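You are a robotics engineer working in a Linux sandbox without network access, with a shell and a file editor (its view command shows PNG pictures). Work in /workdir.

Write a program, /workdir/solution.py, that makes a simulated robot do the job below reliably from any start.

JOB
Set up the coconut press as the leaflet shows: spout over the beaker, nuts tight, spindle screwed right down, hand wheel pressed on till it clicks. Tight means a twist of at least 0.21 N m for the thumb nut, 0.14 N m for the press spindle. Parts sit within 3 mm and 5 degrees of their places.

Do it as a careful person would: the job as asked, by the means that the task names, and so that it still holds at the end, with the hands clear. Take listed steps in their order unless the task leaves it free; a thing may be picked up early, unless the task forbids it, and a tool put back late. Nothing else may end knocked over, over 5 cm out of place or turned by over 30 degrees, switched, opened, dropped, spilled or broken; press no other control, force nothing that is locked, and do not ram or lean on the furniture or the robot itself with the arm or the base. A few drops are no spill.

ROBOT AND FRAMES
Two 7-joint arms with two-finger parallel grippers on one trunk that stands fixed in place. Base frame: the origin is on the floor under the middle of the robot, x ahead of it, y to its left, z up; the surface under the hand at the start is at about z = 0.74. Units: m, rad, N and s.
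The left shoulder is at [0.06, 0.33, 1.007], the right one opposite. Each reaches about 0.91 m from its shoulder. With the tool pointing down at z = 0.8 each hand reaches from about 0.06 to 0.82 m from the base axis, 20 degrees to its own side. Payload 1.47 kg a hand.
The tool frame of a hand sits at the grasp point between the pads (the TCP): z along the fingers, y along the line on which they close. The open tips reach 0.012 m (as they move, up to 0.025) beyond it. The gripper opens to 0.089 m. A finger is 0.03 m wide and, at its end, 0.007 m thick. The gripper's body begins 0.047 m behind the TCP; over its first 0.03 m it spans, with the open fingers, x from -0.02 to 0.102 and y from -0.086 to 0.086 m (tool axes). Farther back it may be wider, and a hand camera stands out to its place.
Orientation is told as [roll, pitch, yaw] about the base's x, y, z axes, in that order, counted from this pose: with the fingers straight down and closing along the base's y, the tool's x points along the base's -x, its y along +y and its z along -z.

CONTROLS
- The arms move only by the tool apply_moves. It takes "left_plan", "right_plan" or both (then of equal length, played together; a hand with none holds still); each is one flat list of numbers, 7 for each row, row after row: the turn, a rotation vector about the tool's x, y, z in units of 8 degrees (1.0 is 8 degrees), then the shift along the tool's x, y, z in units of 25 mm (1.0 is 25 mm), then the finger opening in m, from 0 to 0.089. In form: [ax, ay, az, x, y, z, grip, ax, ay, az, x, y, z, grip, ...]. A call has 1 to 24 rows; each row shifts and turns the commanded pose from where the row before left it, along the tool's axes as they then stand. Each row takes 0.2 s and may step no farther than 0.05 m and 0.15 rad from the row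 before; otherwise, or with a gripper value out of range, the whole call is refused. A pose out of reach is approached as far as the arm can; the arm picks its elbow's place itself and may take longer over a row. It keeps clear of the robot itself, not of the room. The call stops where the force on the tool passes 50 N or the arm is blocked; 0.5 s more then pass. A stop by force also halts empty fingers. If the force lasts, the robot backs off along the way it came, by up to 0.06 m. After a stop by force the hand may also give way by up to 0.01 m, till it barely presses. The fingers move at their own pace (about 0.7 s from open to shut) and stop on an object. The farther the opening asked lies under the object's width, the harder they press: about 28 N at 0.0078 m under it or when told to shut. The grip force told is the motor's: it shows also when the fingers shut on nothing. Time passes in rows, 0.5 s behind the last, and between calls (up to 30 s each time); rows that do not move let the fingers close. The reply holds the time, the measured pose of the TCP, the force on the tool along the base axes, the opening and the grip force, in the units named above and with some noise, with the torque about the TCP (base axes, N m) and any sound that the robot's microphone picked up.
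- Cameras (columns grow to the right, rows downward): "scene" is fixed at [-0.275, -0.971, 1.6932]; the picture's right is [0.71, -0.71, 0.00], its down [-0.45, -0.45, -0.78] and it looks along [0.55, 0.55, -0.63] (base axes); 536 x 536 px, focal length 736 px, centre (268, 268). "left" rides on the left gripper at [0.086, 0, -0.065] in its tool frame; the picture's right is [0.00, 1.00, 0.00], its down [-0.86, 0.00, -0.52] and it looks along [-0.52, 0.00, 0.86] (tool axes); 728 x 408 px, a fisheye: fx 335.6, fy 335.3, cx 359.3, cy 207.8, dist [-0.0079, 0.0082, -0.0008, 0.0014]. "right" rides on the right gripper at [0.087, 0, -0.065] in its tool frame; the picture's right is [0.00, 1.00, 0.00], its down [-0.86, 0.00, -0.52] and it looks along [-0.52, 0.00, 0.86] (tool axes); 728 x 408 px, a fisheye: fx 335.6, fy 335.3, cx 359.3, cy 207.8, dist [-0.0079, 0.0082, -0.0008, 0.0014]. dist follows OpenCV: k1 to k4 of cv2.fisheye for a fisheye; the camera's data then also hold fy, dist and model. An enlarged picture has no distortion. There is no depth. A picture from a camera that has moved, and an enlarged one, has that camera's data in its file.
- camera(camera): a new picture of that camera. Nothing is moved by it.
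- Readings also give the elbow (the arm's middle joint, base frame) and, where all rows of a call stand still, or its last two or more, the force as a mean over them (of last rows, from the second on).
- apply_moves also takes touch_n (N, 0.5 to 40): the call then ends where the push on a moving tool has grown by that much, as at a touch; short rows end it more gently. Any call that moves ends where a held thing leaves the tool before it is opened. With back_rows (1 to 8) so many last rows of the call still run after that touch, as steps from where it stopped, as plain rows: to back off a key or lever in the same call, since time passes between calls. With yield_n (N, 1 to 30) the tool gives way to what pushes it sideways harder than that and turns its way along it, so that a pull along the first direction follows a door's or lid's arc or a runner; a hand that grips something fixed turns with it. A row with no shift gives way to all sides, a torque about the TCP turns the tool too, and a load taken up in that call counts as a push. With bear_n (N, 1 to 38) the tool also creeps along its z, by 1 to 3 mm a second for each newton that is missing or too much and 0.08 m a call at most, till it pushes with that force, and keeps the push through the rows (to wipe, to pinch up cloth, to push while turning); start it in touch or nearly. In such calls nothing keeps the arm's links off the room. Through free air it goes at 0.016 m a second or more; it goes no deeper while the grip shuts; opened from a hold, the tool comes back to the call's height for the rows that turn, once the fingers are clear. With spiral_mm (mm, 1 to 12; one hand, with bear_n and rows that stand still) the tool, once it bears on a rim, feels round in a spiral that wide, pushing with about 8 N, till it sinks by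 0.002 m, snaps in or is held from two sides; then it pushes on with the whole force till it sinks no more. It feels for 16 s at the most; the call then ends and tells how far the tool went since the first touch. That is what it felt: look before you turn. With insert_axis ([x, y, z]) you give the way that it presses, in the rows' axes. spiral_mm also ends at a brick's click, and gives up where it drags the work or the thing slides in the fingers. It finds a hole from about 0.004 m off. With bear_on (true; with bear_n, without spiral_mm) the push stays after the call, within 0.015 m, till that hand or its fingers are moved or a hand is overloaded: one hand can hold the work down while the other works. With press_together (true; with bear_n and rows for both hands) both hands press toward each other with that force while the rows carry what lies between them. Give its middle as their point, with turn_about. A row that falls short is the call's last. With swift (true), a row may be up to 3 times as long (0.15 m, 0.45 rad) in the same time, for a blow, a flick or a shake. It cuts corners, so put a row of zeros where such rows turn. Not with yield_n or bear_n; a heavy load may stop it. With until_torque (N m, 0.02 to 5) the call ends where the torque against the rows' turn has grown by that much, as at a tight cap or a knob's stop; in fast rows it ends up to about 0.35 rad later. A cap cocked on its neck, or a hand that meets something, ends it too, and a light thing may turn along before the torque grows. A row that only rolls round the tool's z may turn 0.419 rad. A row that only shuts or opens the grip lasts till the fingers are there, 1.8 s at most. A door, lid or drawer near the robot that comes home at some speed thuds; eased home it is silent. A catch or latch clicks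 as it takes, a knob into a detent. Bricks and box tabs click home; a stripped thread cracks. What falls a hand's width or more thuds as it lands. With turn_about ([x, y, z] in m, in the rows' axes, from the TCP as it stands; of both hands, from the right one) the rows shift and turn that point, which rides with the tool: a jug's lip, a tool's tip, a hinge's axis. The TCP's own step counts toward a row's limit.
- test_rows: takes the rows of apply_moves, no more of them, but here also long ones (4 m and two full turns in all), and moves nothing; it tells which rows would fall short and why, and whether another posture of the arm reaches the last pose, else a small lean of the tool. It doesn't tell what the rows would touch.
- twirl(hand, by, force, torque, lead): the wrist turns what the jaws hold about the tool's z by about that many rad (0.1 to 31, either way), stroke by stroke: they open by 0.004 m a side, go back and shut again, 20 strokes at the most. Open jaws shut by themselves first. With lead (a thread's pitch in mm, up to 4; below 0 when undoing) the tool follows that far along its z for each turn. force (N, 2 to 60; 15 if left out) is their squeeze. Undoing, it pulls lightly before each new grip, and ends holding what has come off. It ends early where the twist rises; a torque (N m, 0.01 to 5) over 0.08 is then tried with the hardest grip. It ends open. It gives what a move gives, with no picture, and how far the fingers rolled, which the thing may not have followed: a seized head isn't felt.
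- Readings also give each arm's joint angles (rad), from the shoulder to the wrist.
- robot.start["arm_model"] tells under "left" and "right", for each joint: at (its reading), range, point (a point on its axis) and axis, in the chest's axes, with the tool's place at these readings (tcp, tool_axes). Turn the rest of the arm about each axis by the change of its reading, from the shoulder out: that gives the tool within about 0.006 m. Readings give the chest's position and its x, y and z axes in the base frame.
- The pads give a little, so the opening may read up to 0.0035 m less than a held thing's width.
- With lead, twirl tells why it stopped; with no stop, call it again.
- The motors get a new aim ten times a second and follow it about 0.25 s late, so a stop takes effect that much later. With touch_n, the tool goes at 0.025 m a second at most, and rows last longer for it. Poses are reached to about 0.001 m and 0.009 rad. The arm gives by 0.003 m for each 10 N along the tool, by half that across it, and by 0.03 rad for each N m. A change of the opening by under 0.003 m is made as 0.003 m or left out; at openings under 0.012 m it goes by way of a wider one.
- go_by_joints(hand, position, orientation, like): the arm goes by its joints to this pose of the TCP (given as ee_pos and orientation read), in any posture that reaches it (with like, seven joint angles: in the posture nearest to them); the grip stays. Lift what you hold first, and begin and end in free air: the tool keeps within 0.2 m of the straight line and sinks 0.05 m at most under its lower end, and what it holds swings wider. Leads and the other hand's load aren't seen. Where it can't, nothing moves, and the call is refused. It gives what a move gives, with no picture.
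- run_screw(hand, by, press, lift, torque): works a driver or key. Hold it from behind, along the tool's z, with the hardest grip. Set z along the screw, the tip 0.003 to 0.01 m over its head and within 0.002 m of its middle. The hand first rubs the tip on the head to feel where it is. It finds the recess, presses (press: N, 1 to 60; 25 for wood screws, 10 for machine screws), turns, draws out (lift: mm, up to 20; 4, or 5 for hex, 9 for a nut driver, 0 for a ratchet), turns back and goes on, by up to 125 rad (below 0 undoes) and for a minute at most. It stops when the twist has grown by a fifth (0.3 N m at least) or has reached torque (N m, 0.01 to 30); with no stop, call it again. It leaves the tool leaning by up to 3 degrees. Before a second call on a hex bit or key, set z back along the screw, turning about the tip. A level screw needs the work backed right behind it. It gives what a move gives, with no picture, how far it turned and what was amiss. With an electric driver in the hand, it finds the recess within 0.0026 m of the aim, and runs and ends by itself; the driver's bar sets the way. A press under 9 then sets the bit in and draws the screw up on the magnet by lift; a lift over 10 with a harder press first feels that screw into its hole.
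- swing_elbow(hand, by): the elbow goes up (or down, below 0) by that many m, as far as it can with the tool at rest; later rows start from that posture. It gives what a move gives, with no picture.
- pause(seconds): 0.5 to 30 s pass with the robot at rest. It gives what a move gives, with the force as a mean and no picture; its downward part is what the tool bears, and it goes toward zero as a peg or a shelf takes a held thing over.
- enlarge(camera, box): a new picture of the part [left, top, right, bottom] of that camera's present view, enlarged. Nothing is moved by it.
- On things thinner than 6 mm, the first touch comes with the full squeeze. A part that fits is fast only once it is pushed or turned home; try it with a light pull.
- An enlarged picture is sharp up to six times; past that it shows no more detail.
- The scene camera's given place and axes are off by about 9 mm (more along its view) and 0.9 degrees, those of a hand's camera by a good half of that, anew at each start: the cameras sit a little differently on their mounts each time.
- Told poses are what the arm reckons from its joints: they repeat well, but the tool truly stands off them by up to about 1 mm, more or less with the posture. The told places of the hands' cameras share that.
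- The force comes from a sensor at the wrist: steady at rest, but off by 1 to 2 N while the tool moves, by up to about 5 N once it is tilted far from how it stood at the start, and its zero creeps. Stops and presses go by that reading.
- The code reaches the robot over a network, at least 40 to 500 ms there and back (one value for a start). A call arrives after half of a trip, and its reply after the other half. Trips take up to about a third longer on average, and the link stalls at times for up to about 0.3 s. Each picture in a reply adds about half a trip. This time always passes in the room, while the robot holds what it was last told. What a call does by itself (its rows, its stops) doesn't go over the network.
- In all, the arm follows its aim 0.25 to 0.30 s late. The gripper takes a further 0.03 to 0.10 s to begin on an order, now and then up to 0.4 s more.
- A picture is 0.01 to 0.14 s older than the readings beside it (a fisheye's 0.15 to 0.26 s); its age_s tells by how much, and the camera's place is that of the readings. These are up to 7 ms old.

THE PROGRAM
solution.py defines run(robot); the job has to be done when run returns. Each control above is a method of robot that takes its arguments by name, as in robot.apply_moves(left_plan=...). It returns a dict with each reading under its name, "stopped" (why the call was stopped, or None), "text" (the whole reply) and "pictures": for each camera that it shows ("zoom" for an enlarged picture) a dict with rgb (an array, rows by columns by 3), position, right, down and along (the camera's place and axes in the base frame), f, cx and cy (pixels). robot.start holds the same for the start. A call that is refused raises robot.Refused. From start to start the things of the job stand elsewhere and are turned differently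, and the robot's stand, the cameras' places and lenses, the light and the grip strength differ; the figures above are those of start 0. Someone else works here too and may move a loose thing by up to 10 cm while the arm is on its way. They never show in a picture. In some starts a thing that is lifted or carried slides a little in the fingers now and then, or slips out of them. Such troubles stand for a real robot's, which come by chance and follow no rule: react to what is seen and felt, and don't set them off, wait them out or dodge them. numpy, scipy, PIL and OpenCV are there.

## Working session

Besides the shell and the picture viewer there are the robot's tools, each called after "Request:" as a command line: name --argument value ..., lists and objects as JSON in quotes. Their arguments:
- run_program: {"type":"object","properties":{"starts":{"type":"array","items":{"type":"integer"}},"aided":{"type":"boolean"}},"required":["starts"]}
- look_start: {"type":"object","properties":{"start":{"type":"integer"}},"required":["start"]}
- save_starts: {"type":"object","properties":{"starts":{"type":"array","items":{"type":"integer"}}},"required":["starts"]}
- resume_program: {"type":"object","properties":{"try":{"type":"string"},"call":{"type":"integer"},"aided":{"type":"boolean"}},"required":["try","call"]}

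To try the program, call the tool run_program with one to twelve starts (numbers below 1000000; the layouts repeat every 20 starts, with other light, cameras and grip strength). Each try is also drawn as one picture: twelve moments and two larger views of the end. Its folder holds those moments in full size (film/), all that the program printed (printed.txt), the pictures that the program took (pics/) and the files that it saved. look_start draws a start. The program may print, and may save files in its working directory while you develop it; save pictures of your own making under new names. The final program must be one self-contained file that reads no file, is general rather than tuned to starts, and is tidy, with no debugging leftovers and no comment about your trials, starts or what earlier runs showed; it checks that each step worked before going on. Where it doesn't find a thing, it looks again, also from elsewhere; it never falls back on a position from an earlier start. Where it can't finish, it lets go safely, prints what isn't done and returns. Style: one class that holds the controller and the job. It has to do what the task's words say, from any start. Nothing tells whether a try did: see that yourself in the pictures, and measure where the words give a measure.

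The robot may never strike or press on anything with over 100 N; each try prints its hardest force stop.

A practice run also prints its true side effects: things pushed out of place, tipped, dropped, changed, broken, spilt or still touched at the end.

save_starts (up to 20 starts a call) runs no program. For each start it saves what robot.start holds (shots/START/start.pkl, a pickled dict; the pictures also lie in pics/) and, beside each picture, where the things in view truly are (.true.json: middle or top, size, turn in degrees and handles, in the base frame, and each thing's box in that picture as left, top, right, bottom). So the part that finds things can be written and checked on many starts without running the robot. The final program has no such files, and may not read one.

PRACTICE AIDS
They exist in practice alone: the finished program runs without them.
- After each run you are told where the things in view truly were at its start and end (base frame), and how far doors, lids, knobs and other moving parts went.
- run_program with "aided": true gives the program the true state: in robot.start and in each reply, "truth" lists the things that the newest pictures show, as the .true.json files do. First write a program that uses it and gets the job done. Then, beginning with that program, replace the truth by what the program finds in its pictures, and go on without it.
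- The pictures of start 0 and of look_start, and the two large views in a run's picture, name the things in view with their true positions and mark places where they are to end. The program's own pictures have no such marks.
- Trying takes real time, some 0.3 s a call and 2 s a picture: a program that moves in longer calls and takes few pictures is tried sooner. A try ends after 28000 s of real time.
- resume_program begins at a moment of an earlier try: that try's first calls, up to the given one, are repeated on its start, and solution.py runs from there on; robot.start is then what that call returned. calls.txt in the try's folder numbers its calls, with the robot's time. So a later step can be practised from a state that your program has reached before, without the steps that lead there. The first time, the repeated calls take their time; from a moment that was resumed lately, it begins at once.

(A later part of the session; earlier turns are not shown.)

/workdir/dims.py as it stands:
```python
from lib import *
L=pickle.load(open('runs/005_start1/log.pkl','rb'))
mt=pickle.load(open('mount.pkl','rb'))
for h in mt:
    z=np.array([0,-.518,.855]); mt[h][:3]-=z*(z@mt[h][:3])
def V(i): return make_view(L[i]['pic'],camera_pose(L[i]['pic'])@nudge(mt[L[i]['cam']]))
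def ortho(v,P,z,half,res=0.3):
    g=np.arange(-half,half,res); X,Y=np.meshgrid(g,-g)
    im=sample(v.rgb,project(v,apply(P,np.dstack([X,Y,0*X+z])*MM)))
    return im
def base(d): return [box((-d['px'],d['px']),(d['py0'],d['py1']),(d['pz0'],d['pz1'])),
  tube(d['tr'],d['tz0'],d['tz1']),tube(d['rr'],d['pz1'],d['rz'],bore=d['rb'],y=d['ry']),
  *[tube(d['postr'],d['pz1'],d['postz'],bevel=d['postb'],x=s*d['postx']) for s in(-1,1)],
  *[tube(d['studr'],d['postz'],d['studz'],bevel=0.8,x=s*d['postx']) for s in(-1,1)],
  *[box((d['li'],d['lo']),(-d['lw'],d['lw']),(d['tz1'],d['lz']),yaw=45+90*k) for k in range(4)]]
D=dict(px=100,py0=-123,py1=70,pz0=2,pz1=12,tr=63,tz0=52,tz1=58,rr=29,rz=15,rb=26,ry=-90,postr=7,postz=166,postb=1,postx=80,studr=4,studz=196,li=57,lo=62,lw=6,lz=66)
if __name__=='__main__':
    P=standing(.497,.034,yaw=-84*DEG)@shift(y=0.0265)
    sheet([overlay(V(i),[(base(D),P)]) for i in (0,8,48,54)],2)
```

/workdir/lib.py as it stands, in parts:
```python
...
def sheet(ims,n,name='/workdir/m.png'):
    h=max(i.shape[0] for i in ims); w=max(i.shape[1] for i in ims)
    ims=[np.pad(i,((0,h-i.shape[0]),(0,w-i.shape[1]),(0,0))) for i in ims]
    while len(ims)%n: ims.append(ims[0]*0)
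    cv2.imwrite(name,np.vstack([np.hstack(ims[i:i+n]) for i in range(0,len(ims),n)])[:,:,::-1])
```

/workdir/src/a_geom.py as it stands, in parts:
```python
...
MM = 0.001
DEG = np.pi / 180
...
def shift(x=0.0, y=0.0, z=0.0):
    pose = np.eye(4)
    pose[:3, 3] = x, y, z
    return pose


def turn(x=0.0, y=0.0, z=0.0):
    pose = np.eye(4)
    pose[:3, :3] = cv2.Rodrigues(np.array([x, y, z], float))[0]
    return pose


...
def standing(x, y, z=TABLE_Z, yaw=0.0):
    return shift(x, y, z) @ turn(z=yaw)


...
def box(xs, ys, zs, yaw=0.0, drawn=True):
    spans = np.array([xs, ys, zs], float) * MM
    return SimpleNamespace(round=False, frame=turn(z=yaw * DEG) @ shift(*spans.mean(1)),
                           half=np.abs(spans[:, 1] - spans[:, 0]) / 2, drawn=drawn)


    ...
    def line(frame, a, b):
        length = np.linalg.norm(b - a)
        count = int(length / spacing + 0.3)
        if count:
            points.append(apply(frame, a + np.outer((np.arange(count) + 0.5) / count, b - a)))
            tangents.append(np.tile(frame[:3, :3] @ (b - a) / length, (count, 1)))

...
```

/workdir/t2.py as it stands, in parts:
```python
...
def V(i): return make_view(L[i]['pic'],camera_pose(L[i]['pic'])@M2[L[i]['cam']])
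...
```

View /workdir/m.png

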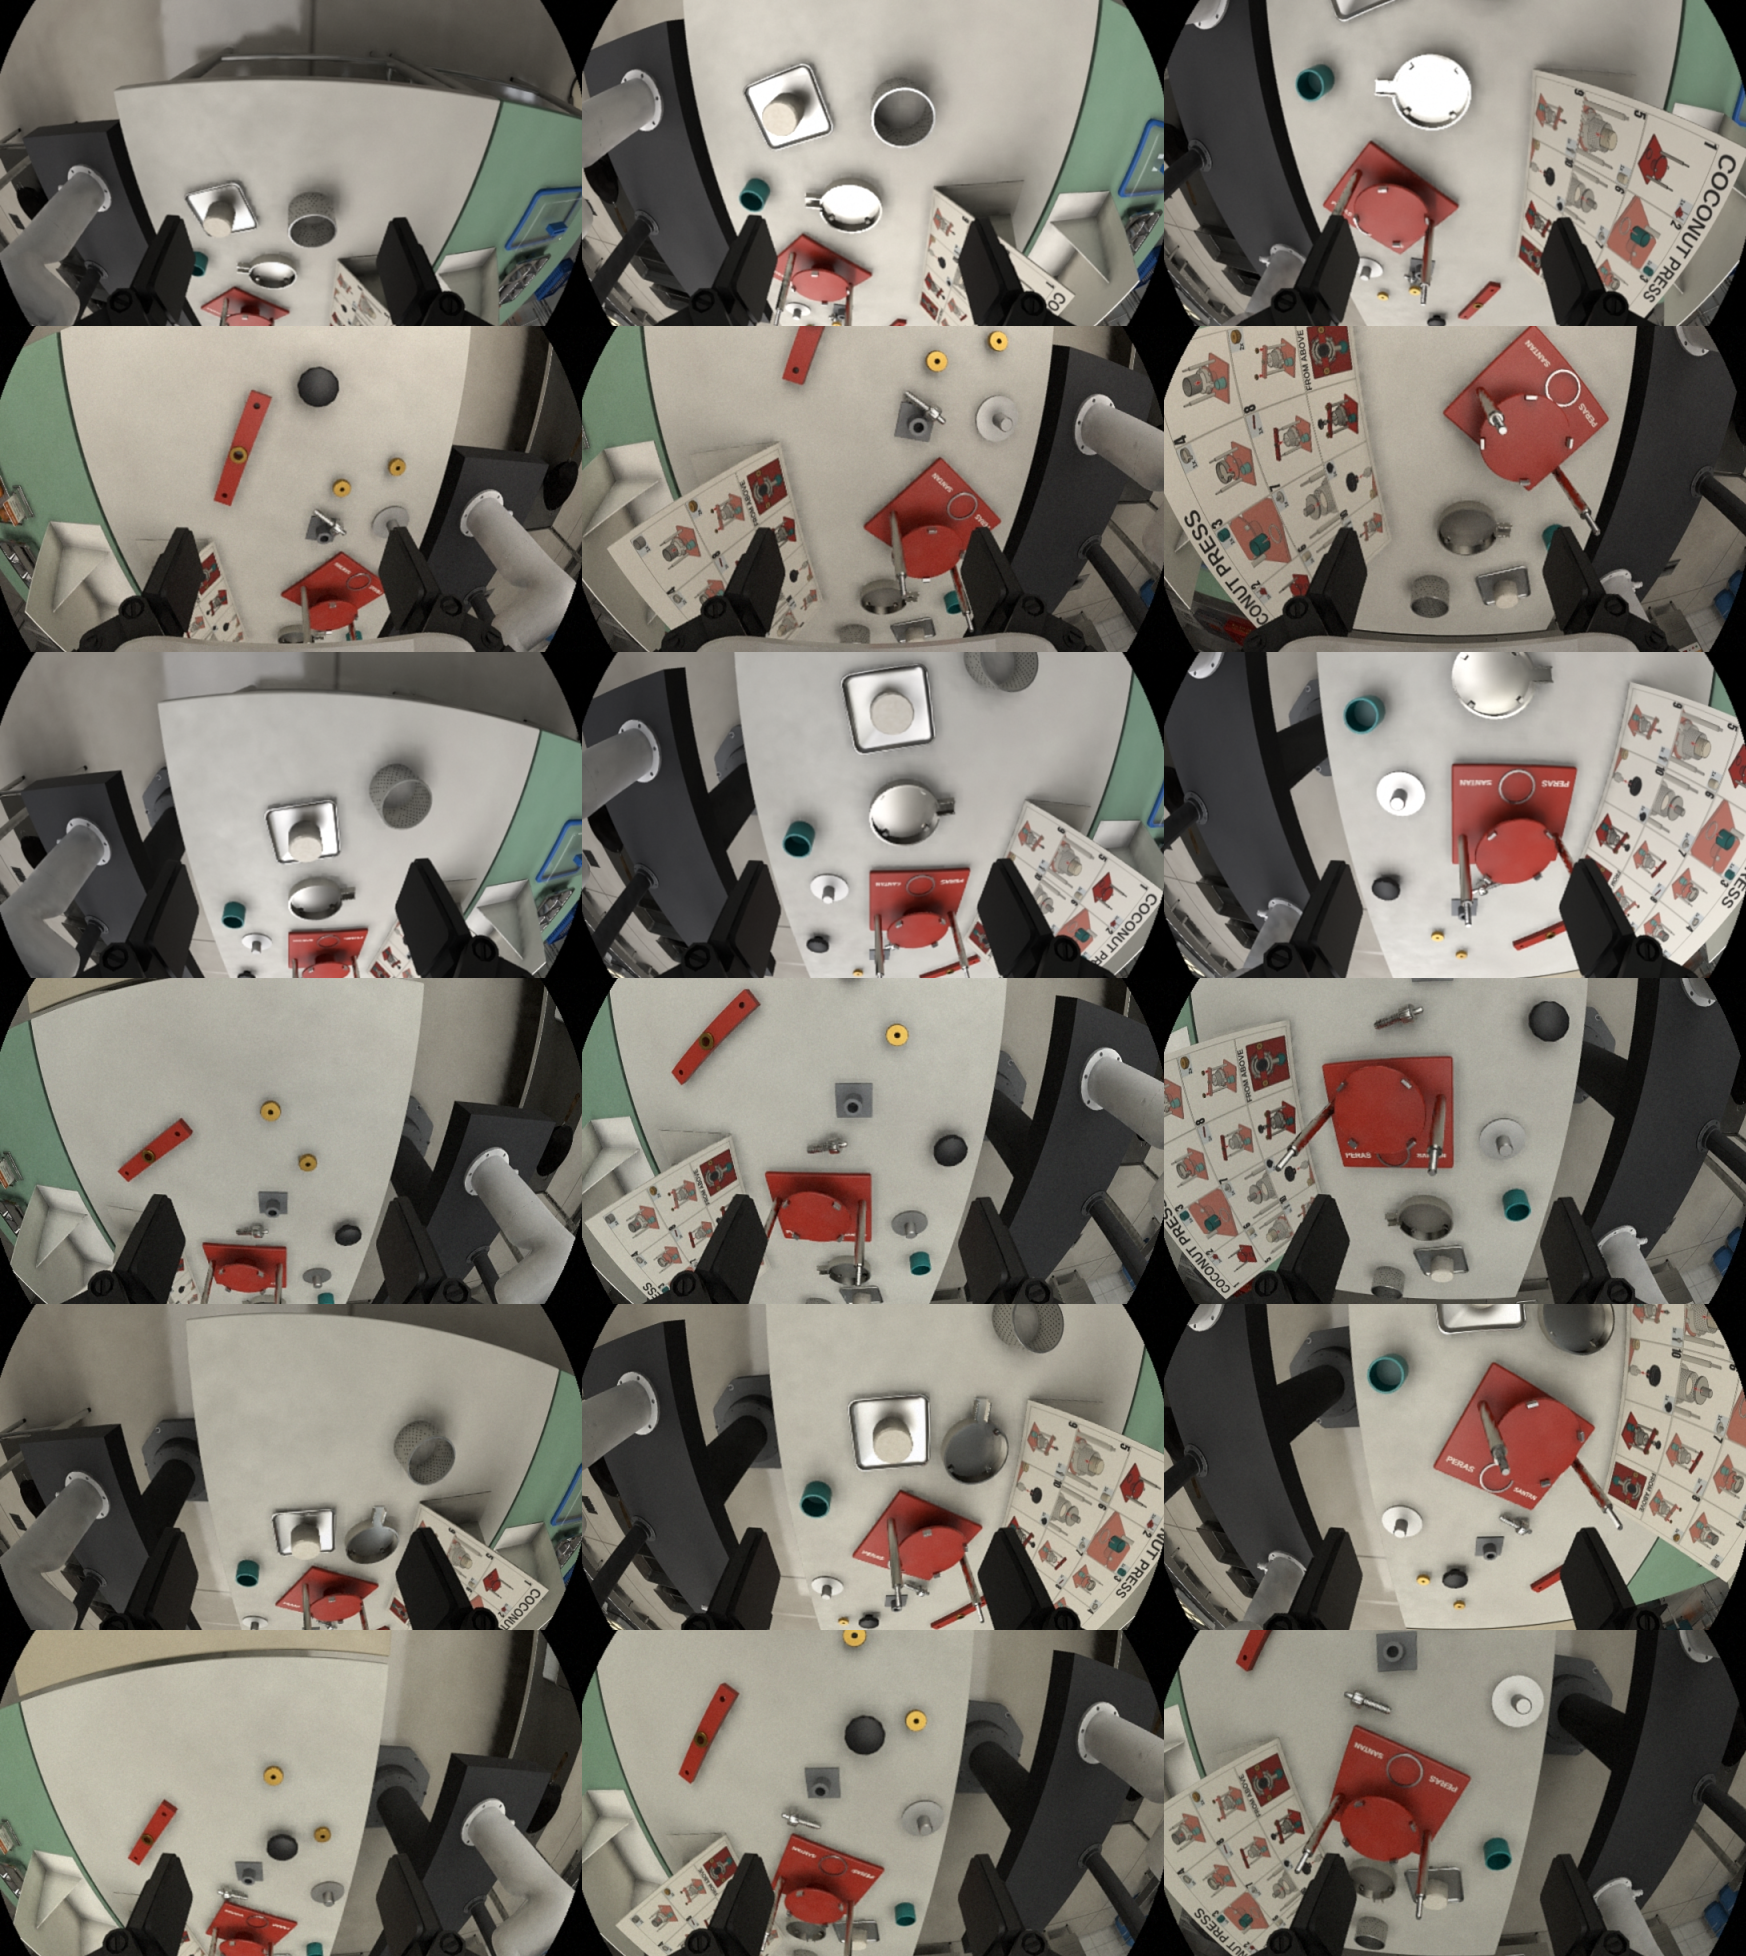

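```bash
cd /workdir; cat > t.py <<'E'
from t2 import *
views=[V(i) for i in (2,4,8,46,48,3,5,47,49)]
for v in views: v.blockers=[]
D=dict(X=0,Y=0,A=0,t=300,L=306,w=210)
def fn(d,i): return [box((0,3),(-d['w'],d['w']),(0,d['L']))],standing(.736,-.035,yaw=-1*DEG+d['A']*MM)@shift((-96.5+d['X'])*MM,d['Y']*MM)@turn(y=d['t']/10*DEG)
ims=[]
for t in (300,350):
  D['t']=t
  for i in (1,3):
    P=fn(D,0)[1]@shift(z=.15)@turn(y=-np.pi/2)@turn(z=-np.pi/2)
    im=ortho(views[i],P,0,230,0.7).copy()
    for z in range(0,330,50): r=int((230-(z-150))/.7); cv2.line(im,(0,r),(60,r),(0,0,255)); cv2.putText(im,str(z),(0,r),0,.5,(0,0,255))
    ims.append(im[40:590])
sheet(ims,2)
E
python3 t.py
```

```text
(no output)
```

View /workdir/m.png

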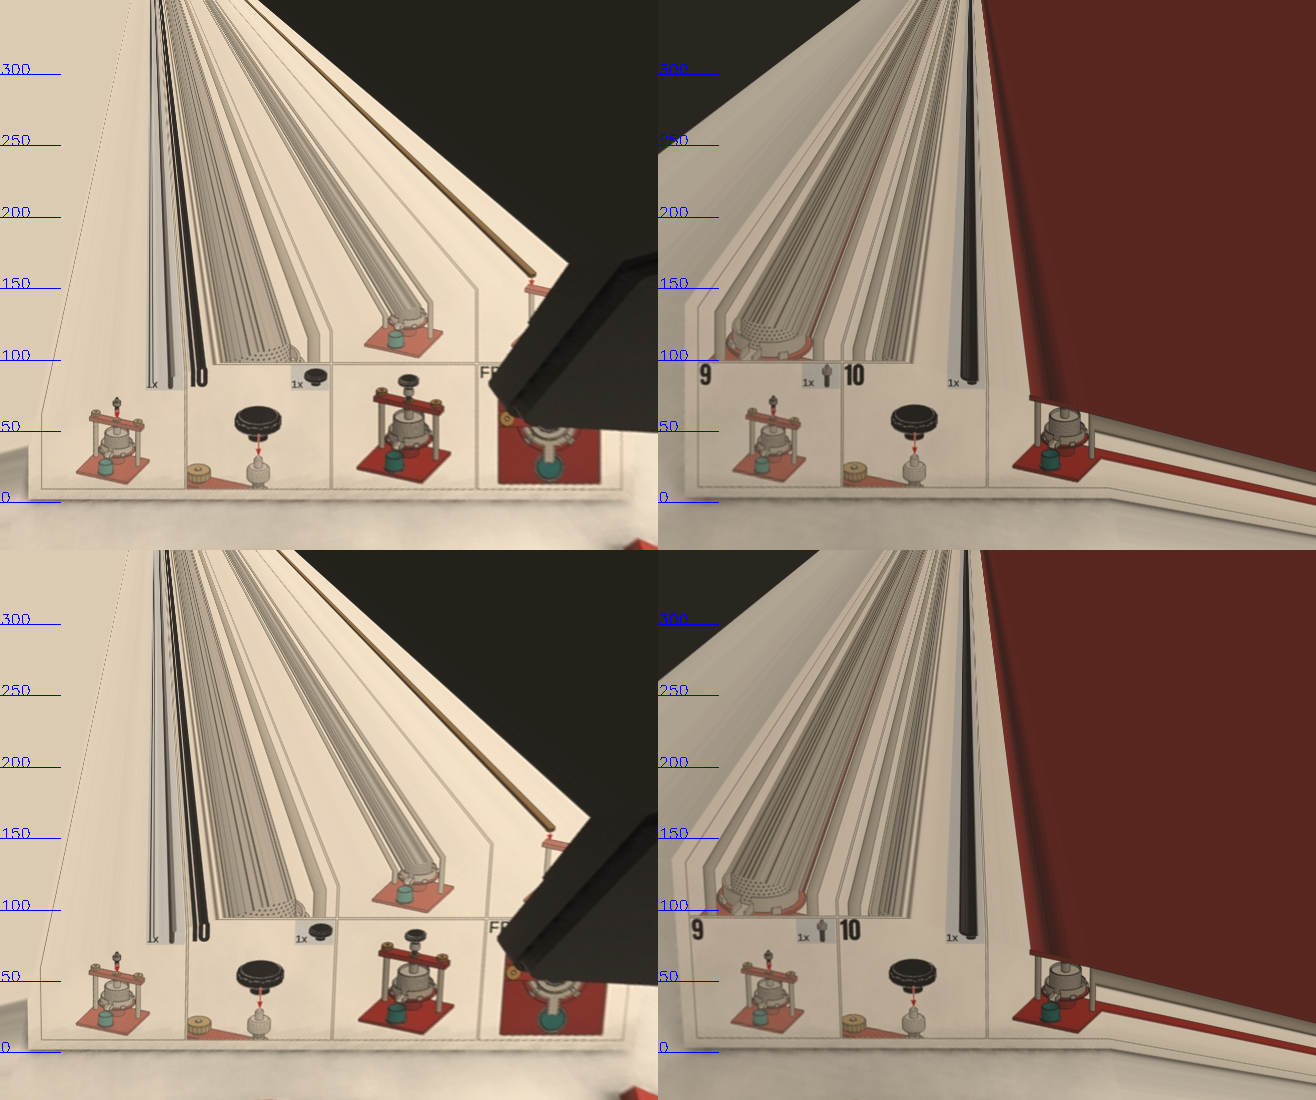

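```bash
cd /workdir && ls && cat src/a_geom.py src/b_shapes.py
```

```text
dev0.py
dev_collect.py
dev_t.py
dimfit.py
dims.py
lib.py
m.png
m2.png
mont.py
mount.pkl
mount2.pkl
pics
runs
shots
sift.py
solution.py
src
start0
t.py
t2.py
t3.py
"""Sets up the coconut press: beaker, pan, basket, cake, plate, bar, nuts, spindle, wheel.

Every part is described by a few tubes and boxes. The same description is used to find the part
in the hand cameras (by its edges), to measure it in the fingers, and to keep the hands off it.
Poses are 4 x 4 matrices in metres; the shapes are written down in millimetres.
"""
import itertools
from types import SimpleNamespace

import cv2
import numpy as np
from scipy import ndimage
from scipy.spatial.transform import Rotation

MM = 0.001
DEG = np.pi / 180
TABLE_Z = 0.74


# ---------------------------------------------------------------------------------- poses

def shift(x=0.0, y=0.0, z=0.0):
    pose = np.eye(4)
    pose[:3, 3] = x, y, z
    return pose


def turn(x=0.0, y=0.0, z=0.0):
    pose = np.eye(4)
    pose[:3, :3] = cv2.Rodrigues(np.array([x, y, z], float))[0]
    return pose


def nudge(step):
    """The pose that a step (three shifts, three turns) stands for."""
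    return shift(*step[:3]) @ turn(*step[3:])


def inverse(pose):
    return np.linalg.inv(pose)


def apply(pose, points):
    return np.asarray(points) @ pose[:3, :3].T + pose[:3, 3]


def rotation_vector(pose):
    return Rotation.from_matrix(pose[:3, :3]).as_rotvec()


def heading(pose):
    return np.arctan2(pose[1, 0], pose[0, 0])


def lean(pose):
    """The angle between a pose's z axis and the plumb line."""
    return np.arccos(min(1.0, abs(pose[2, 2])))


def wrap(angle):
    return (angle + np.pi) % (2 * np.pi) - np.pi


def apart(a, b):
    """The level distance between two poses."""
    return np.linalg.norm(a[:2, 3] - b[:2, 3])


def standing(x, y, z=TABLE_Z, yaw=0.0):
    return shift(x, y, z) @ turn(z=yaw)


def pointing_down(x, y, z, yaw):
    """A tool pose with the fingers down and the camera on the side that yaw points to."""
    return standing(x, y, z, yaw) @ turn(x=np.pi)


def raised(pose, by):
    return shift(z=by) @ pose


def at_height(pose, z):
    return raised(pose, z - pose[2, 3])


# --------------------------------------------------------------------------------- solids

def tube(radius, low, high, bore=0.0, bevel=0.0, x=0.0, y=0.0, drawn=True):
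    return SimpleNamespace(round=True, frame=shift(x * MM, y * MM, (low + high) / 2 * MM),
                           half=np.array([radius, radius, (high - low) / 2]) * MM,
                           bore=bore * MM, bevel=bevel * MM, drawn=drawn)


def box(xs, ys, zs, yaw=0.0, drawn=True):
    spans = np.array([xs, ys, zs], float) * MM
    return SimpleNamespace(round=False, frame=turn(z=yaw * DEG) @ shift(*spans.mean(1)),
                           half=np.abs(spans[:, 1] - spans[:, 0]) / 2, drawn=drawn)


def placed(shape, pose):
    return [SimpleNamespace(**{**vars(solid), "frame": pose @ solid.frame}) for solid in shape]


def distance_to(shape, points):
    """How far each point is from the nearest solid; below zero inside one."""
    nearest = np.full(len(points), np.inf)
    for solid in shape:
        local = (points - solid.frame[:3, 3]) @ solid.frame[:3, :3]
        if solid.round:
            radius = np.hypot(local[:, 0], local[:, 1])
            across = radius - solid.half[0]
            if solid.bore:
                across = np.maximum(across, solid.bore - radius)
            beyond = np.c_[across, np.abs(local[:, 2]) - solid.half[2]]
        else:
            beyond = np.abs(local) - solid.half
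        outside = np.linalg.norm(np.maximum(beyond, 0), axis=1)
        nearest = np.minimum(nearest, outside + np.minimum(beyond.max(1), 0))
    return nearest


def hidden_by(shape, points, eye):
    """Which points have a solid between them and the eye."""
    hidden = np.zeros(len(points), bool)
    for solid in shape:
        start = (points - solid.frame[:3, 3]) @ solid.frame[:3, :3]
        ray = (eye - points) @ solid.frame[:3, :3] + 1e-9

        def through_cylinder(radius):
            a, b = (ray[:, :2] ** 2).sum(1), (ray[:, :2] * start[:, :2]).sum(1)
            root = np.sqrt(np.maximum(b * b - a * ((start[:, :2] ** 2).sum(1) - radius ** 2), 0))
            return (-b - root) / a, (-b + root) / a

        half = solid.half - [0, 0, solid.bevel] if solid.round else solid.half
        ends = np.stack([(-half - start) / ray, (half - start) / ray])
        enter, leave = np.maximum(ends.min(0).max(1), 0), np.minimum(ends.max(0).min(1), 1)
        hollow = 0
        if solid.round:
            near, far = through_cylinder(half[0])
            enter, leave = np.maximum(enter, near), np.minimum(leave, far)
            near, far = through_cylinder(solid.bore)
            hollow = np.maximum(np.minimum(leave, far) - np.maximum(enter, near), 0)
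        hidden |= (leave - enter - hollow) * np.linalg.norm(ray, axis=1) > 0.3 * MM
    return hidden


def outline(shape, eye, spacing):
    """Points and directions along the edges and silhouettes of solids, as seen from the eye."""
    points, tangents = [np.zeros((0, 3))], [np.zeros((0, 3))]

    def line(frame, a, b):
        length = np.linalg.norm(b - a)
        count = int(length / spacing + 0.3)
        if count:
            points.append(apply(frame, a + np.outer((np.arange(count) + 0.5) / count, b - a)))
            tangents.append(np.tile(frame[:3, :3] @ (b - a) / length, (count, 1)))

    def circle(frame, radius, z):
        angle = np.linspace(0, 2 * np.pi, max(12, int(2 * np.pi * radius / spacing)), False)
        cos, sin = np.cos(angle), np.sin(angle)
        points.append(apply(frame, np.c_[radius * cos, radius * sin, np.full_like(cos, z)]))
        tangents.append(np.c_[-sin, cos, 0 * cos] @ frame[:3, :3].T)

    for solid in shape:
        if solid.round:
            radius, _, top = solid.half
            for side in (-1, 1):
                circle(solid.frame, radius, side * (top - solid.bevel))
                if solid.bevel:
                    circle(solid.frame, radius - solid.bevel, side * top)
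                if solid.bore:
                    circle(solid.frame, solid.bore, side * top)
            x, y, _ = apply(inverse(solid.frame), eye)
            if np.hypot(x, y) > radius:
                for side in (-1, 1):
                    angle = np.arctan2(y, x) + side * np.arccos(radius / np.hypot(x, y))
                    end = np.array([radius * np.cos(angle), radius * np.sin(angle),
                                    top - solid.bevel])
                    line(solid.frame, end * [1, 1, -1], end)
        else:
            for axis, a, b in itertools.product(range(3), (-1, 1), (-1, 1)):
                line(solid.frame, np.roll([-1, a, b], axis) * solid.half,
                     np.roll([1, a, b], axis) * solid.half)
    return np.vstack(points), np.vstack(tangents)


# ------------------------------------------------------------------------ the press's parts
# The base's frame lies on the table under the press's axis: x runs through the posts and the
# beaker's ring is on -y. Every other part has its frame in the middle of its underside.

POST_X, RING_Y = 82, -94
FOOT = [box((-99, 99), (-126.7, 61), (0, 14))]
RING = [tube(28.7, 14, 19.2, bore=25.4, y=RING_Y)]
PLATFORM = [tube(63.3, 58.5, 66), tube(24, 14, 58.5, drawn=False),
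            *[box((57, 63.3), (-7, 7), (66, 73), yaw) for yaw in (45, 135, 225, 315)]]
POSTS = [tube(7.8, 12, 162, bevel=1.7, x=x) for x in (-POST_X, POST_X)]
STUDS = [tube(3.85, 161, 196, bevel=0.8, x=x) for x in (-POST_X, POST_X)]
BUSH = [tube(13.5, 16, 21, bore=7.65)]
SHAPES = {
    "base": PLATFORM + FOOT + RING + POSTS + STUDS,
    "leaflet": placed([box((0, 3), (-210, 210), (0, 306))], turn(y=30 * DEG)),
    "beaker": [tube(24.6, 0, 41.2, bore=21.7), tube(21.7, 0, 3, drawn=False)],
    "pan": [tube(56, 0, 26, bore=52.7), tube(52.7, 0, 4, drawn=False),
            box((-11.8, -9.3), (-84, -55), (0, 16)), box((9.3, 11.8), (-84, -55), (0, 16)),
            box((-9.3, 9.3), (-84, -55), (0, 4), drawn=False),
            *[box((44, 53), (-4, 4), (4, 14), yaw, drawn=False) for yaw in (45, 135, 225, 315)]],
    "basket": [tube(42.6, 0, 62, bore=39.9)],
    "dish": [box((-60, 60), (-60, 60), (0, 10))],
    "cake": [tube(27.4, 0, 48, bevel=2.6)],
    "plate": [tube(38.8, 1.5, 7), tube(12, 4, 38, bevel=2)],
    "bar": BUSH + [box((-100, 100), (-15.8, 15.8), (0, 16)),
                   *[tube(4.9, 0, 16, x=x) for x in (-POST_X, POST_X)]],
    "nut": [tube(14.4, 4, 16, bore=4.3), tube(9, 0, 4, bore=4.3, drawn=False)],
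    "holder": [tube(13.4, 5, 30.2, bore=8.1), box((-28, 28), (-28, 28), (0, 5))],
    "spindle": [tube(13.5, 42, 60, bevel=1.5), tube(4.8, 59, 73, bevel=1),
                tube(5.5, 0, 43, bevel=1), *[tube(7, z, z + 1.2) for z in np.arange(3.9, 41, 4)]],
    "wheel": [tube(27.7, 17.5, 30), tube(11, 0, 17.5)],
}


def tip_reach(gap):
    """How far the finger tips stand beyond the tool point; their linkage swings on an arc."""
    return np.sqrt(0.055 ** 2 - (gap / 2 - 0.009) ** 2) - 0.030


def hand_shape(gap):
    """The fingers, their linkage, the gripper's body and its camera, in the tool frame."""
    pad, tip = gap / 2 / MM, tip_reach(gap) / MM
    shape = []
    for side in (-1, 1):
        for width, thick, start, end in ((15, 7, 0, 20), (15, 13, 20, 38), (15, 24, 38, 50),
                                         (16, 42, 50, 95)):
            shape.append(box((-width, width), (side * pad, side * (pad + thick)),
                             (tip - end, tip - start)))
    return shape + [box((-20, 20), (-45, 45), (-77, -47)), box((-38, 38), (-55, 55), (-150, -77)),
                    box((68, 118), (-18, 18), (-105, -55)), box((38, 105), (-9, 9), (-150, -95))]
```

```bash
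cd /workdir && cat src/c_vision.py src/d_arm.py src/e_motion.py lib.py
```

```text
# ------------------------------------------------------------------------------- pictures

def camera_pose(picture):
    pose = shift(*picture["position"])
    axes = np.column_stack([picture["right"], picture["down"], picture["along"]])
    pose[:3, :3] = Rotation.from_matrix(axes).as_matrix()
    return pose


def make_view(picture, pose, blockers=()):
    """A picture with its lens, its camera's pose and the solids known to be in front of it."""
    fisheye = picture.get("model") == "fisheye"
    return SimpleNamespace(
        rgb=np.asarray(picture["rgb"]), pose=pose, blockers=list(blockers), edges=None,
        focal=np.array([picture["f"], picture.get("fy", picture["f"])]),
        centre=np.array([picture["cx"], picture["cy"]]) - 0.5,
        distortion=np.asarray(picture["dist"]) if fisheye else None)


def project(view, points):
    local = (np.asarray(points) - view.pose[:3, 3]) @ view.pose[:3, :3]
    if view.distortion is None:
        flat = local[..., :2] / np.maximum(local[..., 2:], 1e-4)
    else:
        radius = np.linalg.norm(local[..., :2], axis=-1, keepdims=True) + 1e-12
        angle = np.arctan2(radius, local[..., 2:])
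        bent = angle * np.polyval([*view.distortion[::-1], 1], angle ** 2)
        flat = local[..., :2] / radius * bent
    return flat * view.focal + view.centre


def in_picture(view, pixels, margin=3):
    size = np.array(view.rgb.shape[1::-1])
    return ((pixels >= margin) & (pixels <= size - 1 - margin)).all(-1)


def sample(image, pixels):
    grid = np.asarray(pixels, np.float32).reshape(len(pixels), -1, 2)
    values = cv2.remap(image, grid, None, cv2.INTER_LINEAR, borderMode=cv2.BORDER_REPLICATE)
    return values.reshape(*np.shape(pixels)[:-1], *image.shape[2:])


def edges_of(view):
    """The picture's gradients and, for each pixel, the nearest edge's distance and direction."""
    if view.edges is None:
        smooth = cv2.GaussianBlur(view.rgb.astype(np.float32), (0, 0), 1.0)
        smooth = 100 * np.log(smooth + 40)
        gx, gy = (cv2.Sobel(smooth, cv2.CV_32F, *order, scale=1 / 8) for order in ((1, 0), (0, 1)))
        size = np.hypot(gx, gy).max(2)
        floor = max(0.55, 2.2 * np.percentile(size[size > 1e-3], 35))
        thin = cv2.Canny(np.int16(gx * 100), np.int16(gy * 100), 100 * floor, 190 * floor,
                         L2gradient=True)
        direction = ((gx + 1j * gy) ** 2).sum(2)
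        direction /= np.abs(direction) + 1e-9
        gap, nearest = ndimage.distance_transform_edt(thin == 0, return_indices=True)
        view.edges = SimpleNamespace(gx=gx, gy=gy, floor=floor, gap=gap.astype(np.float32),
                                     direction=direction[tuple(nearest)])
    return view.edges


def visible_outline(view, shape, pose, spacing):
    """The points and directions of a part's outline that the view shows, in the part's frame."""
    eye = view.pose[:3, 3]
    own_eye = apply(inverse(pose), eye)
    points, tangents = outline([solid for solid in shape if solid.drawn], own_eye, spacing)
    world = apply(pose, points)
    keep = in_picture(view, project(view, world)) & ~hidden_by(shape, points, own_eye)
    keep[keep] = ~hidden_by(view.blockers, world[keep], eye)
    return points[keep], tangents[keep]


def project_outline(view, poses, points, tangents):
    """Pixels and unit normals (as complex numbers) of an outline, for one pose or many."""
    axes, origin = np.swapaxes(poses[..., :3, :3], -1, -2), poses[..., None, :3, 3]
    pixels = project(view, points @ axes + origin)
    along = project(view, (points + 0.1 * MM * tangents) @ axes + origin) - pixels
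    normals = along[..., 1] - 1j * along[..., 0]
    return pixels, normals / (np.abs(normals) + 1e-12)


def pixel_size(view, pose):
    """The length that a pixel spans at a pose."""
    local = apply(inverse(view.pose), pose[:3, 3])
    depth = local[2] if view.distortion is None else np.linalg.norm(local)
    return max(depth, 0.02) / view.focal[0]


def match(view, shape, poses, tolerance, spacing=2.5 * MM):
    """For each of some neighbouring poses, the share of the outline that lies on edges."""
    poses = np.asarray(poses)
    middle = poses[len(poses) // 2]
    points, tangents = visible_outline(view, shape, middle, spacing)
    if len(points) < 10:
        return np.zeros(len(poses))
    edges, width = edges_of(view), max(1.0, tolerance / pixel_size(view, middle))
    scores = []
    for chunk in np.array_split(poses, 1 + len(poses) * len(points) // 200000):
        pixels, normals = project_outline(view, chunk, points, tangents)
        inside = in_picture(view, pixels)
        column, row = np.moveaxis(np.rint(pixels * inside[..., None]).astype(int), -1, 0)
        aligned = (edges.direction[row, column] * np.conj(normals) ** 2).real
        near = np.exp(-0.5 * (edges.gap[row, column] / width) ** 2)
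        scores.append((aligned ** 3 * near * inside).mean(1))
    return np.concatenate(scores)


def edge_offsets(view, pixels, normals, reach):
    """How far along its normal each pixel is from the likeliest edge; NaN where none is."""
    edges = edges_of(view)
    steps = np.arange(-np.ceil(reach) - 1, np.ceil(reach) + 1.1, 0.5)
    unit = np.c_[normals.real, normals.imag]
    probes = pixels[:, None] + steps[:, None] * unit[:, None]
    gx, gy = sample(edges.gx, probes), sample(edges.gy, probes)
    nx, ny = unit.T[:, :, None, None]
    across = ndimage.gaussian_filter1d(np.linalg.norm(gx * nx + gy * ny, axis=2), 1.0, axis=1)
    along = np.linalg.norm(gx * ny - gy * nx, axis=2)[:, 1:-1]
    before, here, after = across[:, :-2], across[:, 1:-1], across[:, 2:]
    peaks = (here > before) & (here >= after) & (here > 1.5 * edges.floor) & (here > 1.5 * along)
    merit = peaks * here ** 0.3 * np.exp(-(steps[1:-1] / reach) ** 2)
    best = np.arange(len(pixels)), merit.argmax(1)
    bend = np.minimum((before - 2 * here + after)[best], -1e-9)
    offsets = steps[1:-1][best[1]] + 0.25 * (before - after)[best] / bend
    return np.where(merit[best] > 0, offsets, np.nan)


def align(views, shape, poses_for, spread, reaches, spacing=1.5 * MM):
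    """The parameters that lay a shape's outline on the edges of all views.

    poses_for turns parameters into the shape's pose in each view; spread says how far each
    parameter may be expected to lie from zero; reaches are the search widths, round by round.
    """
    spread = np.asarray(spread, float)
    values = np.zeros(len(spread))
    for reach in reaches:
        poses = poses_for(values * spread)
        varied = [poses_for((values + 0.01 * step) * spread) for step in np.eye(len(spread))]
        slopes, misses, widths = [], [], []
        for index, (view, pose) in enumerate(zip(views, poses)):
            points, tangents = visible_outline(view, shape, pose, spacing)
            if len(points) == 0:
                continue
            pixels, normals = project_outline(view, pose, points, tangents)
            width = max(1.5, reach / pixel_size(view, pose))
            offsets = edge_offsets(view, pixels, normals, width)
            found = np.isfinite(offsets)
            moved = np.array([project(view, apply(other[index], points)) for other in varied])
            slope = ((moved - pixels) * np.c_[normals.real, normals.imag]).sum(2).T / 0.01
            slopes.append(slope[found])
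            misses.append(offsets[found])
            widths.append(np.full(found.sum(), width))
        if not slopes:
            break
        slope, miss, width = np.vstack(slopes), np.concatenate(misses), np.concatenate(widths)
        change = np.zeros(len(spread))
        for _ in range(6):
            weight = 1 / (width ** 2 + (3 * (miss - slope @ change)) ** 2)
            change = np.linalg.solve(slope.T * weight @ slope + np.eye(len(spread)),
                                     slope.T * weight @ miss - values)
        values += change
    return values * spread


# -------------------------------------------------------------------------------- the arms

HANDS = {"left": 1, "right": -1}
OPEN = 0.089
TRAVEL_Z = 1.03
ELBOW_UP = np.array([0, 0, 0, 1.6, 0, 1.3, 0])


def forward(arm, joints):
    """The tool pose and each joint's point and axis."""
    pose, points, axes = shift(*arm.chest), [], []
    for point, axis, angle in zip(arm.points, arm.axes, joints - arm.joints):
        points.append(apply(pose, point))
        axes.append(pose[:3, :3] @ axis)
        link = turn(*axis * angle)
        link[:3, 3] = point - link[:3, :3] @ point
        pose = pose @ link
    return pose @ arm.tool, np.array(points), np.array(axes)


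def bearing(arm, point):
    return np.arctan2(point[1] - arm.shoulder[1], point[0] - arm.shoulder[0])


def split_pose(arm, pose):
    """A tool pose as position, tilt from plumb and roll against the arm's own direction."""
    axis = np.cross([0, 0, -1], pose[:3, 2])
    tilt = axis * lean(pose) / (np.linalg.norm(axis) + 1e-12)
    roll = wrap(heading(turn(*-tilt) @ pose) - bearing(arm, pose[:3, 3]))
    return np.array([*pose[:3, 3], *tilt[:2], roll])


def join_pose(arm, x, y, z, tilt_x, tilt_y, roll):
    upright = pointing_down(0, 0, 0, roll + bearing(arm, (x, y)))
    return shift(x, y, z) @ turn(tilt_x, tilt_y) @ upright


def solve_arm(arm, pose):
    """Elbow-up joint angles and joint points for a tool pose; None where it is out of reach."""
    joints = ELBOW_UP.copy()
    joints[0] = -arm.side * bearing(arm, pose[:3, 3])
    joints[6] = arm.side * split_pose(arm, pose)[5]
    for _ in range(25):
        tool, points, axes = forward(arm, joints)
        error = np.r_[pose[:3, 3] - tool[:3, 3], rotation_vector(pose @ inverse(tool))]
        if np.linalg.norm(error) < 0.5 * MM:
            return joints, points
        jacobian = np.c_[np.cross(axes, tool[:3, 3] - points), axes].T * [1, 1, 0, 1, 1, 1, 1]
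        step = jacobian.T @ np.linalg.solve(jacobian @ jacobian.T + 1e-5 * np.eye(6), error)
        joints = joints + step / max(1, np.abs(step).max() / 0.5)
    return None


def joint_room(arm, joints):
    """How far a posture is from the joints' ends, a straight elbow and a straight wrist."""
    ends = np.minimum(joints - arm.limits[:, 0], arm.limits[:, 1] - joints)
    return min(ends[:6].min() - 0.1, ends[6] - 0.4, joints[3] - 0.7, joints[5] - 0.4)


def level_reach(arm, z):
    """How far from its shoulder a hand that points down gets with ease at a height."""
    return 0.076 + np.sqrt(0.636 ** 2 - (z + 0.247 - arm.shoulder[2]) ** 2)


def within_reach(arm, pose, spare=0.0):
    """The pose, drawn toward the shoulder as far as is needed to reach it."""
    away = pose[:2, 3] - arm.shoulder[:2]
    excess = max(0, np.linalg.norm(away) + spare - level_reach(arm, pose[2, 3]))
    return shift(*-away / np.linalg.norm(away) * excess) @ pose


def straight_path(arm, start, end, step):
    """Poses from start to end, one a row, rolling the way that the wrist's range allows."""
    a, b = split_pose(arm, start), split_pose(arm, end)
    swing = np.linalg.norm((b - a)[3:5]) + abs(
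        b[5] - a[5] + wrap(bearing(arm, b) - bearing(arm, a)))
    count = int(np.ceil(max(1, np.linalg.norm((b - a)[:3]) / step, swing / 0.13)))
    while True:
        path = [join_pose(arm, *values) for values in np.linspace(a, b, count + 1)]
        if all(np.linalg.norm(rotation_vector(inverse(p) @ q)) < 0.14
               for p, q in zip(path, path[1:])):
            return path[1:]
        count += 1


class CoconutPress:
    """The controller and the job."""

    def __init__(self, robot):
        self.robot = robot
        self.state = robot.start
        self.arms = {hand: self.describe_arm(hand) for hand in HANDS}
        self.poses = {}
        self.fitted = []

    def describe_arm(self, hand):
        model = self.state["arm_model"][hand]
        chest = np.array(self.state["chest position"])
        tool = shift(*model["tcp"])
        tool[:3, :3] = np.transpose(model["tool_axes"])
        picture = self.state["pictures"][hand]
        return SimpleNamespace(
            side=HANDS[hand], chest=chest, shoulder=chest + model["point"][0], tool=tool,
            points=np.array(model["point"]), axes=np.array(model["axis"]),
            joints=np.array(model["at"]), limits=np.array(model["range"]),
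            lens=picture, mount=inverse(self.tool(hand)) @ camera_pose(picture),
            correction=np.eye(4), grip=OPEN, load=None, hold=None)

    # ------------------------------------------------------------------------- moving

    def tool(self, hand):
        pose = shift(*self.state[f"{hand}_ee_pos"])
        pose[:3, :3] = Rotation.from_euler("xyz", self.state[f"{hand}_orientation"]).as_matrix()
        return pose @ turn(y=np.pi)

    def gap(self, hand):
        return self.state[f"{hand}_finger_gap"]

    def follow(self, hand, path, **options):
        """Moves through the poses of a path; tells whether it got to the end unstopped."""
        rows = []
        for before, after in zip([self.tool(hand), *path], path):
            step = inverse(before) @ after
            rows.append([*rotation_vector(step) / (8 * DEG), *step[:3, 3] / 0.025,
                         self.arms[hand].grip])
        for first in range(0, len(rows), 24):
            plan = np.ravel(rows[first:first + 24]).tolist()
            self.state = self.robot.apply_moves(**{f"{hand}_plan": plan}, **options)
            if self.state["stopped"]:
                return False
        return True

    def move(self, hand, *waypoints, step=0.04, **options):
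        path = []
        for start, end in zip([self.tool(hand), *waypoints], waypoints):
            path += straight_path(self.arms[hand], start, end, step)
        return self.follow(hand, path, **options)

    def set_grip(self, hand, opening):
        self.arms[hand].grip = opening
        self.follow(hand, [self.tool(hand)])

    def rest_pose(self, hand):
        arm = self.arms[hand]
        return join_pose(arm, 0.36, 0.52 * arm.side, 1.07, 0, 0, 0)

    def get_ready(self, hand):
        """Brings an arm to its own side, with the elbow up and the wrist in mid range."""
        rest = self.rest_pose(hand)
        self.follow(hand, [at_height(self.tool(hand), z)
                           for z in np.linspace(self.tool(hand)[2, 3], rest[2, 3], 6)])
        angles = Rotation.from_matrix((rest @ turn(y=np.pi))[:3, :3]).as_euler("xyz")
        self.state = self.robot.go_by_joints(
            hand=hand, position=rest[:3, 3].tolist(), orientation=angles.tolist(),
            like=solve_arm(self.arms[hand], rest)[0].tolist())

import glob,pickle
for _f in sorted(glob.glob('/workdir/src/*.py')): exec(compile(open(_f).read(),_f,'exec'))
np.set_printoptions(precision=4,suppress=True,linewidth=160)
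def overlay(view,items,size=None,spacing=1.5*MM):
    im=view.rgb.copy()
    for shape,pose in items:
        p,t=visible_outline(view,shape,pose,spacing)
        for u,v in project(view,apply(pose,p)): cv2.circle(im,(int(u*16),int(v*16)),20,(0,255,0),-1,cv2.LINE_AA,4)
    return im if size is None else cv2.resize(im,(size,size*im.shape[0]//im.shape[1]),interpolation=cv2.INTER_AREA)
def sheet(ims,n,name='/workdir/m.png'):
    h=max(i.shape[0] for i in ims); w=max(i.shape[1] for i in ims)
    ims=[np.pad(i,((0,h-i.shape[0]),(0,w-i.shape[1]),(0,0))) for i in ims]
    while len(ims)%n: ims.append(ims[0]*0)
    cv2.imwrite(name,np.vstack([np.hstack(ims[i:i+n]) for i in range(0,len(ims),n)])[:,:,::-1])
```

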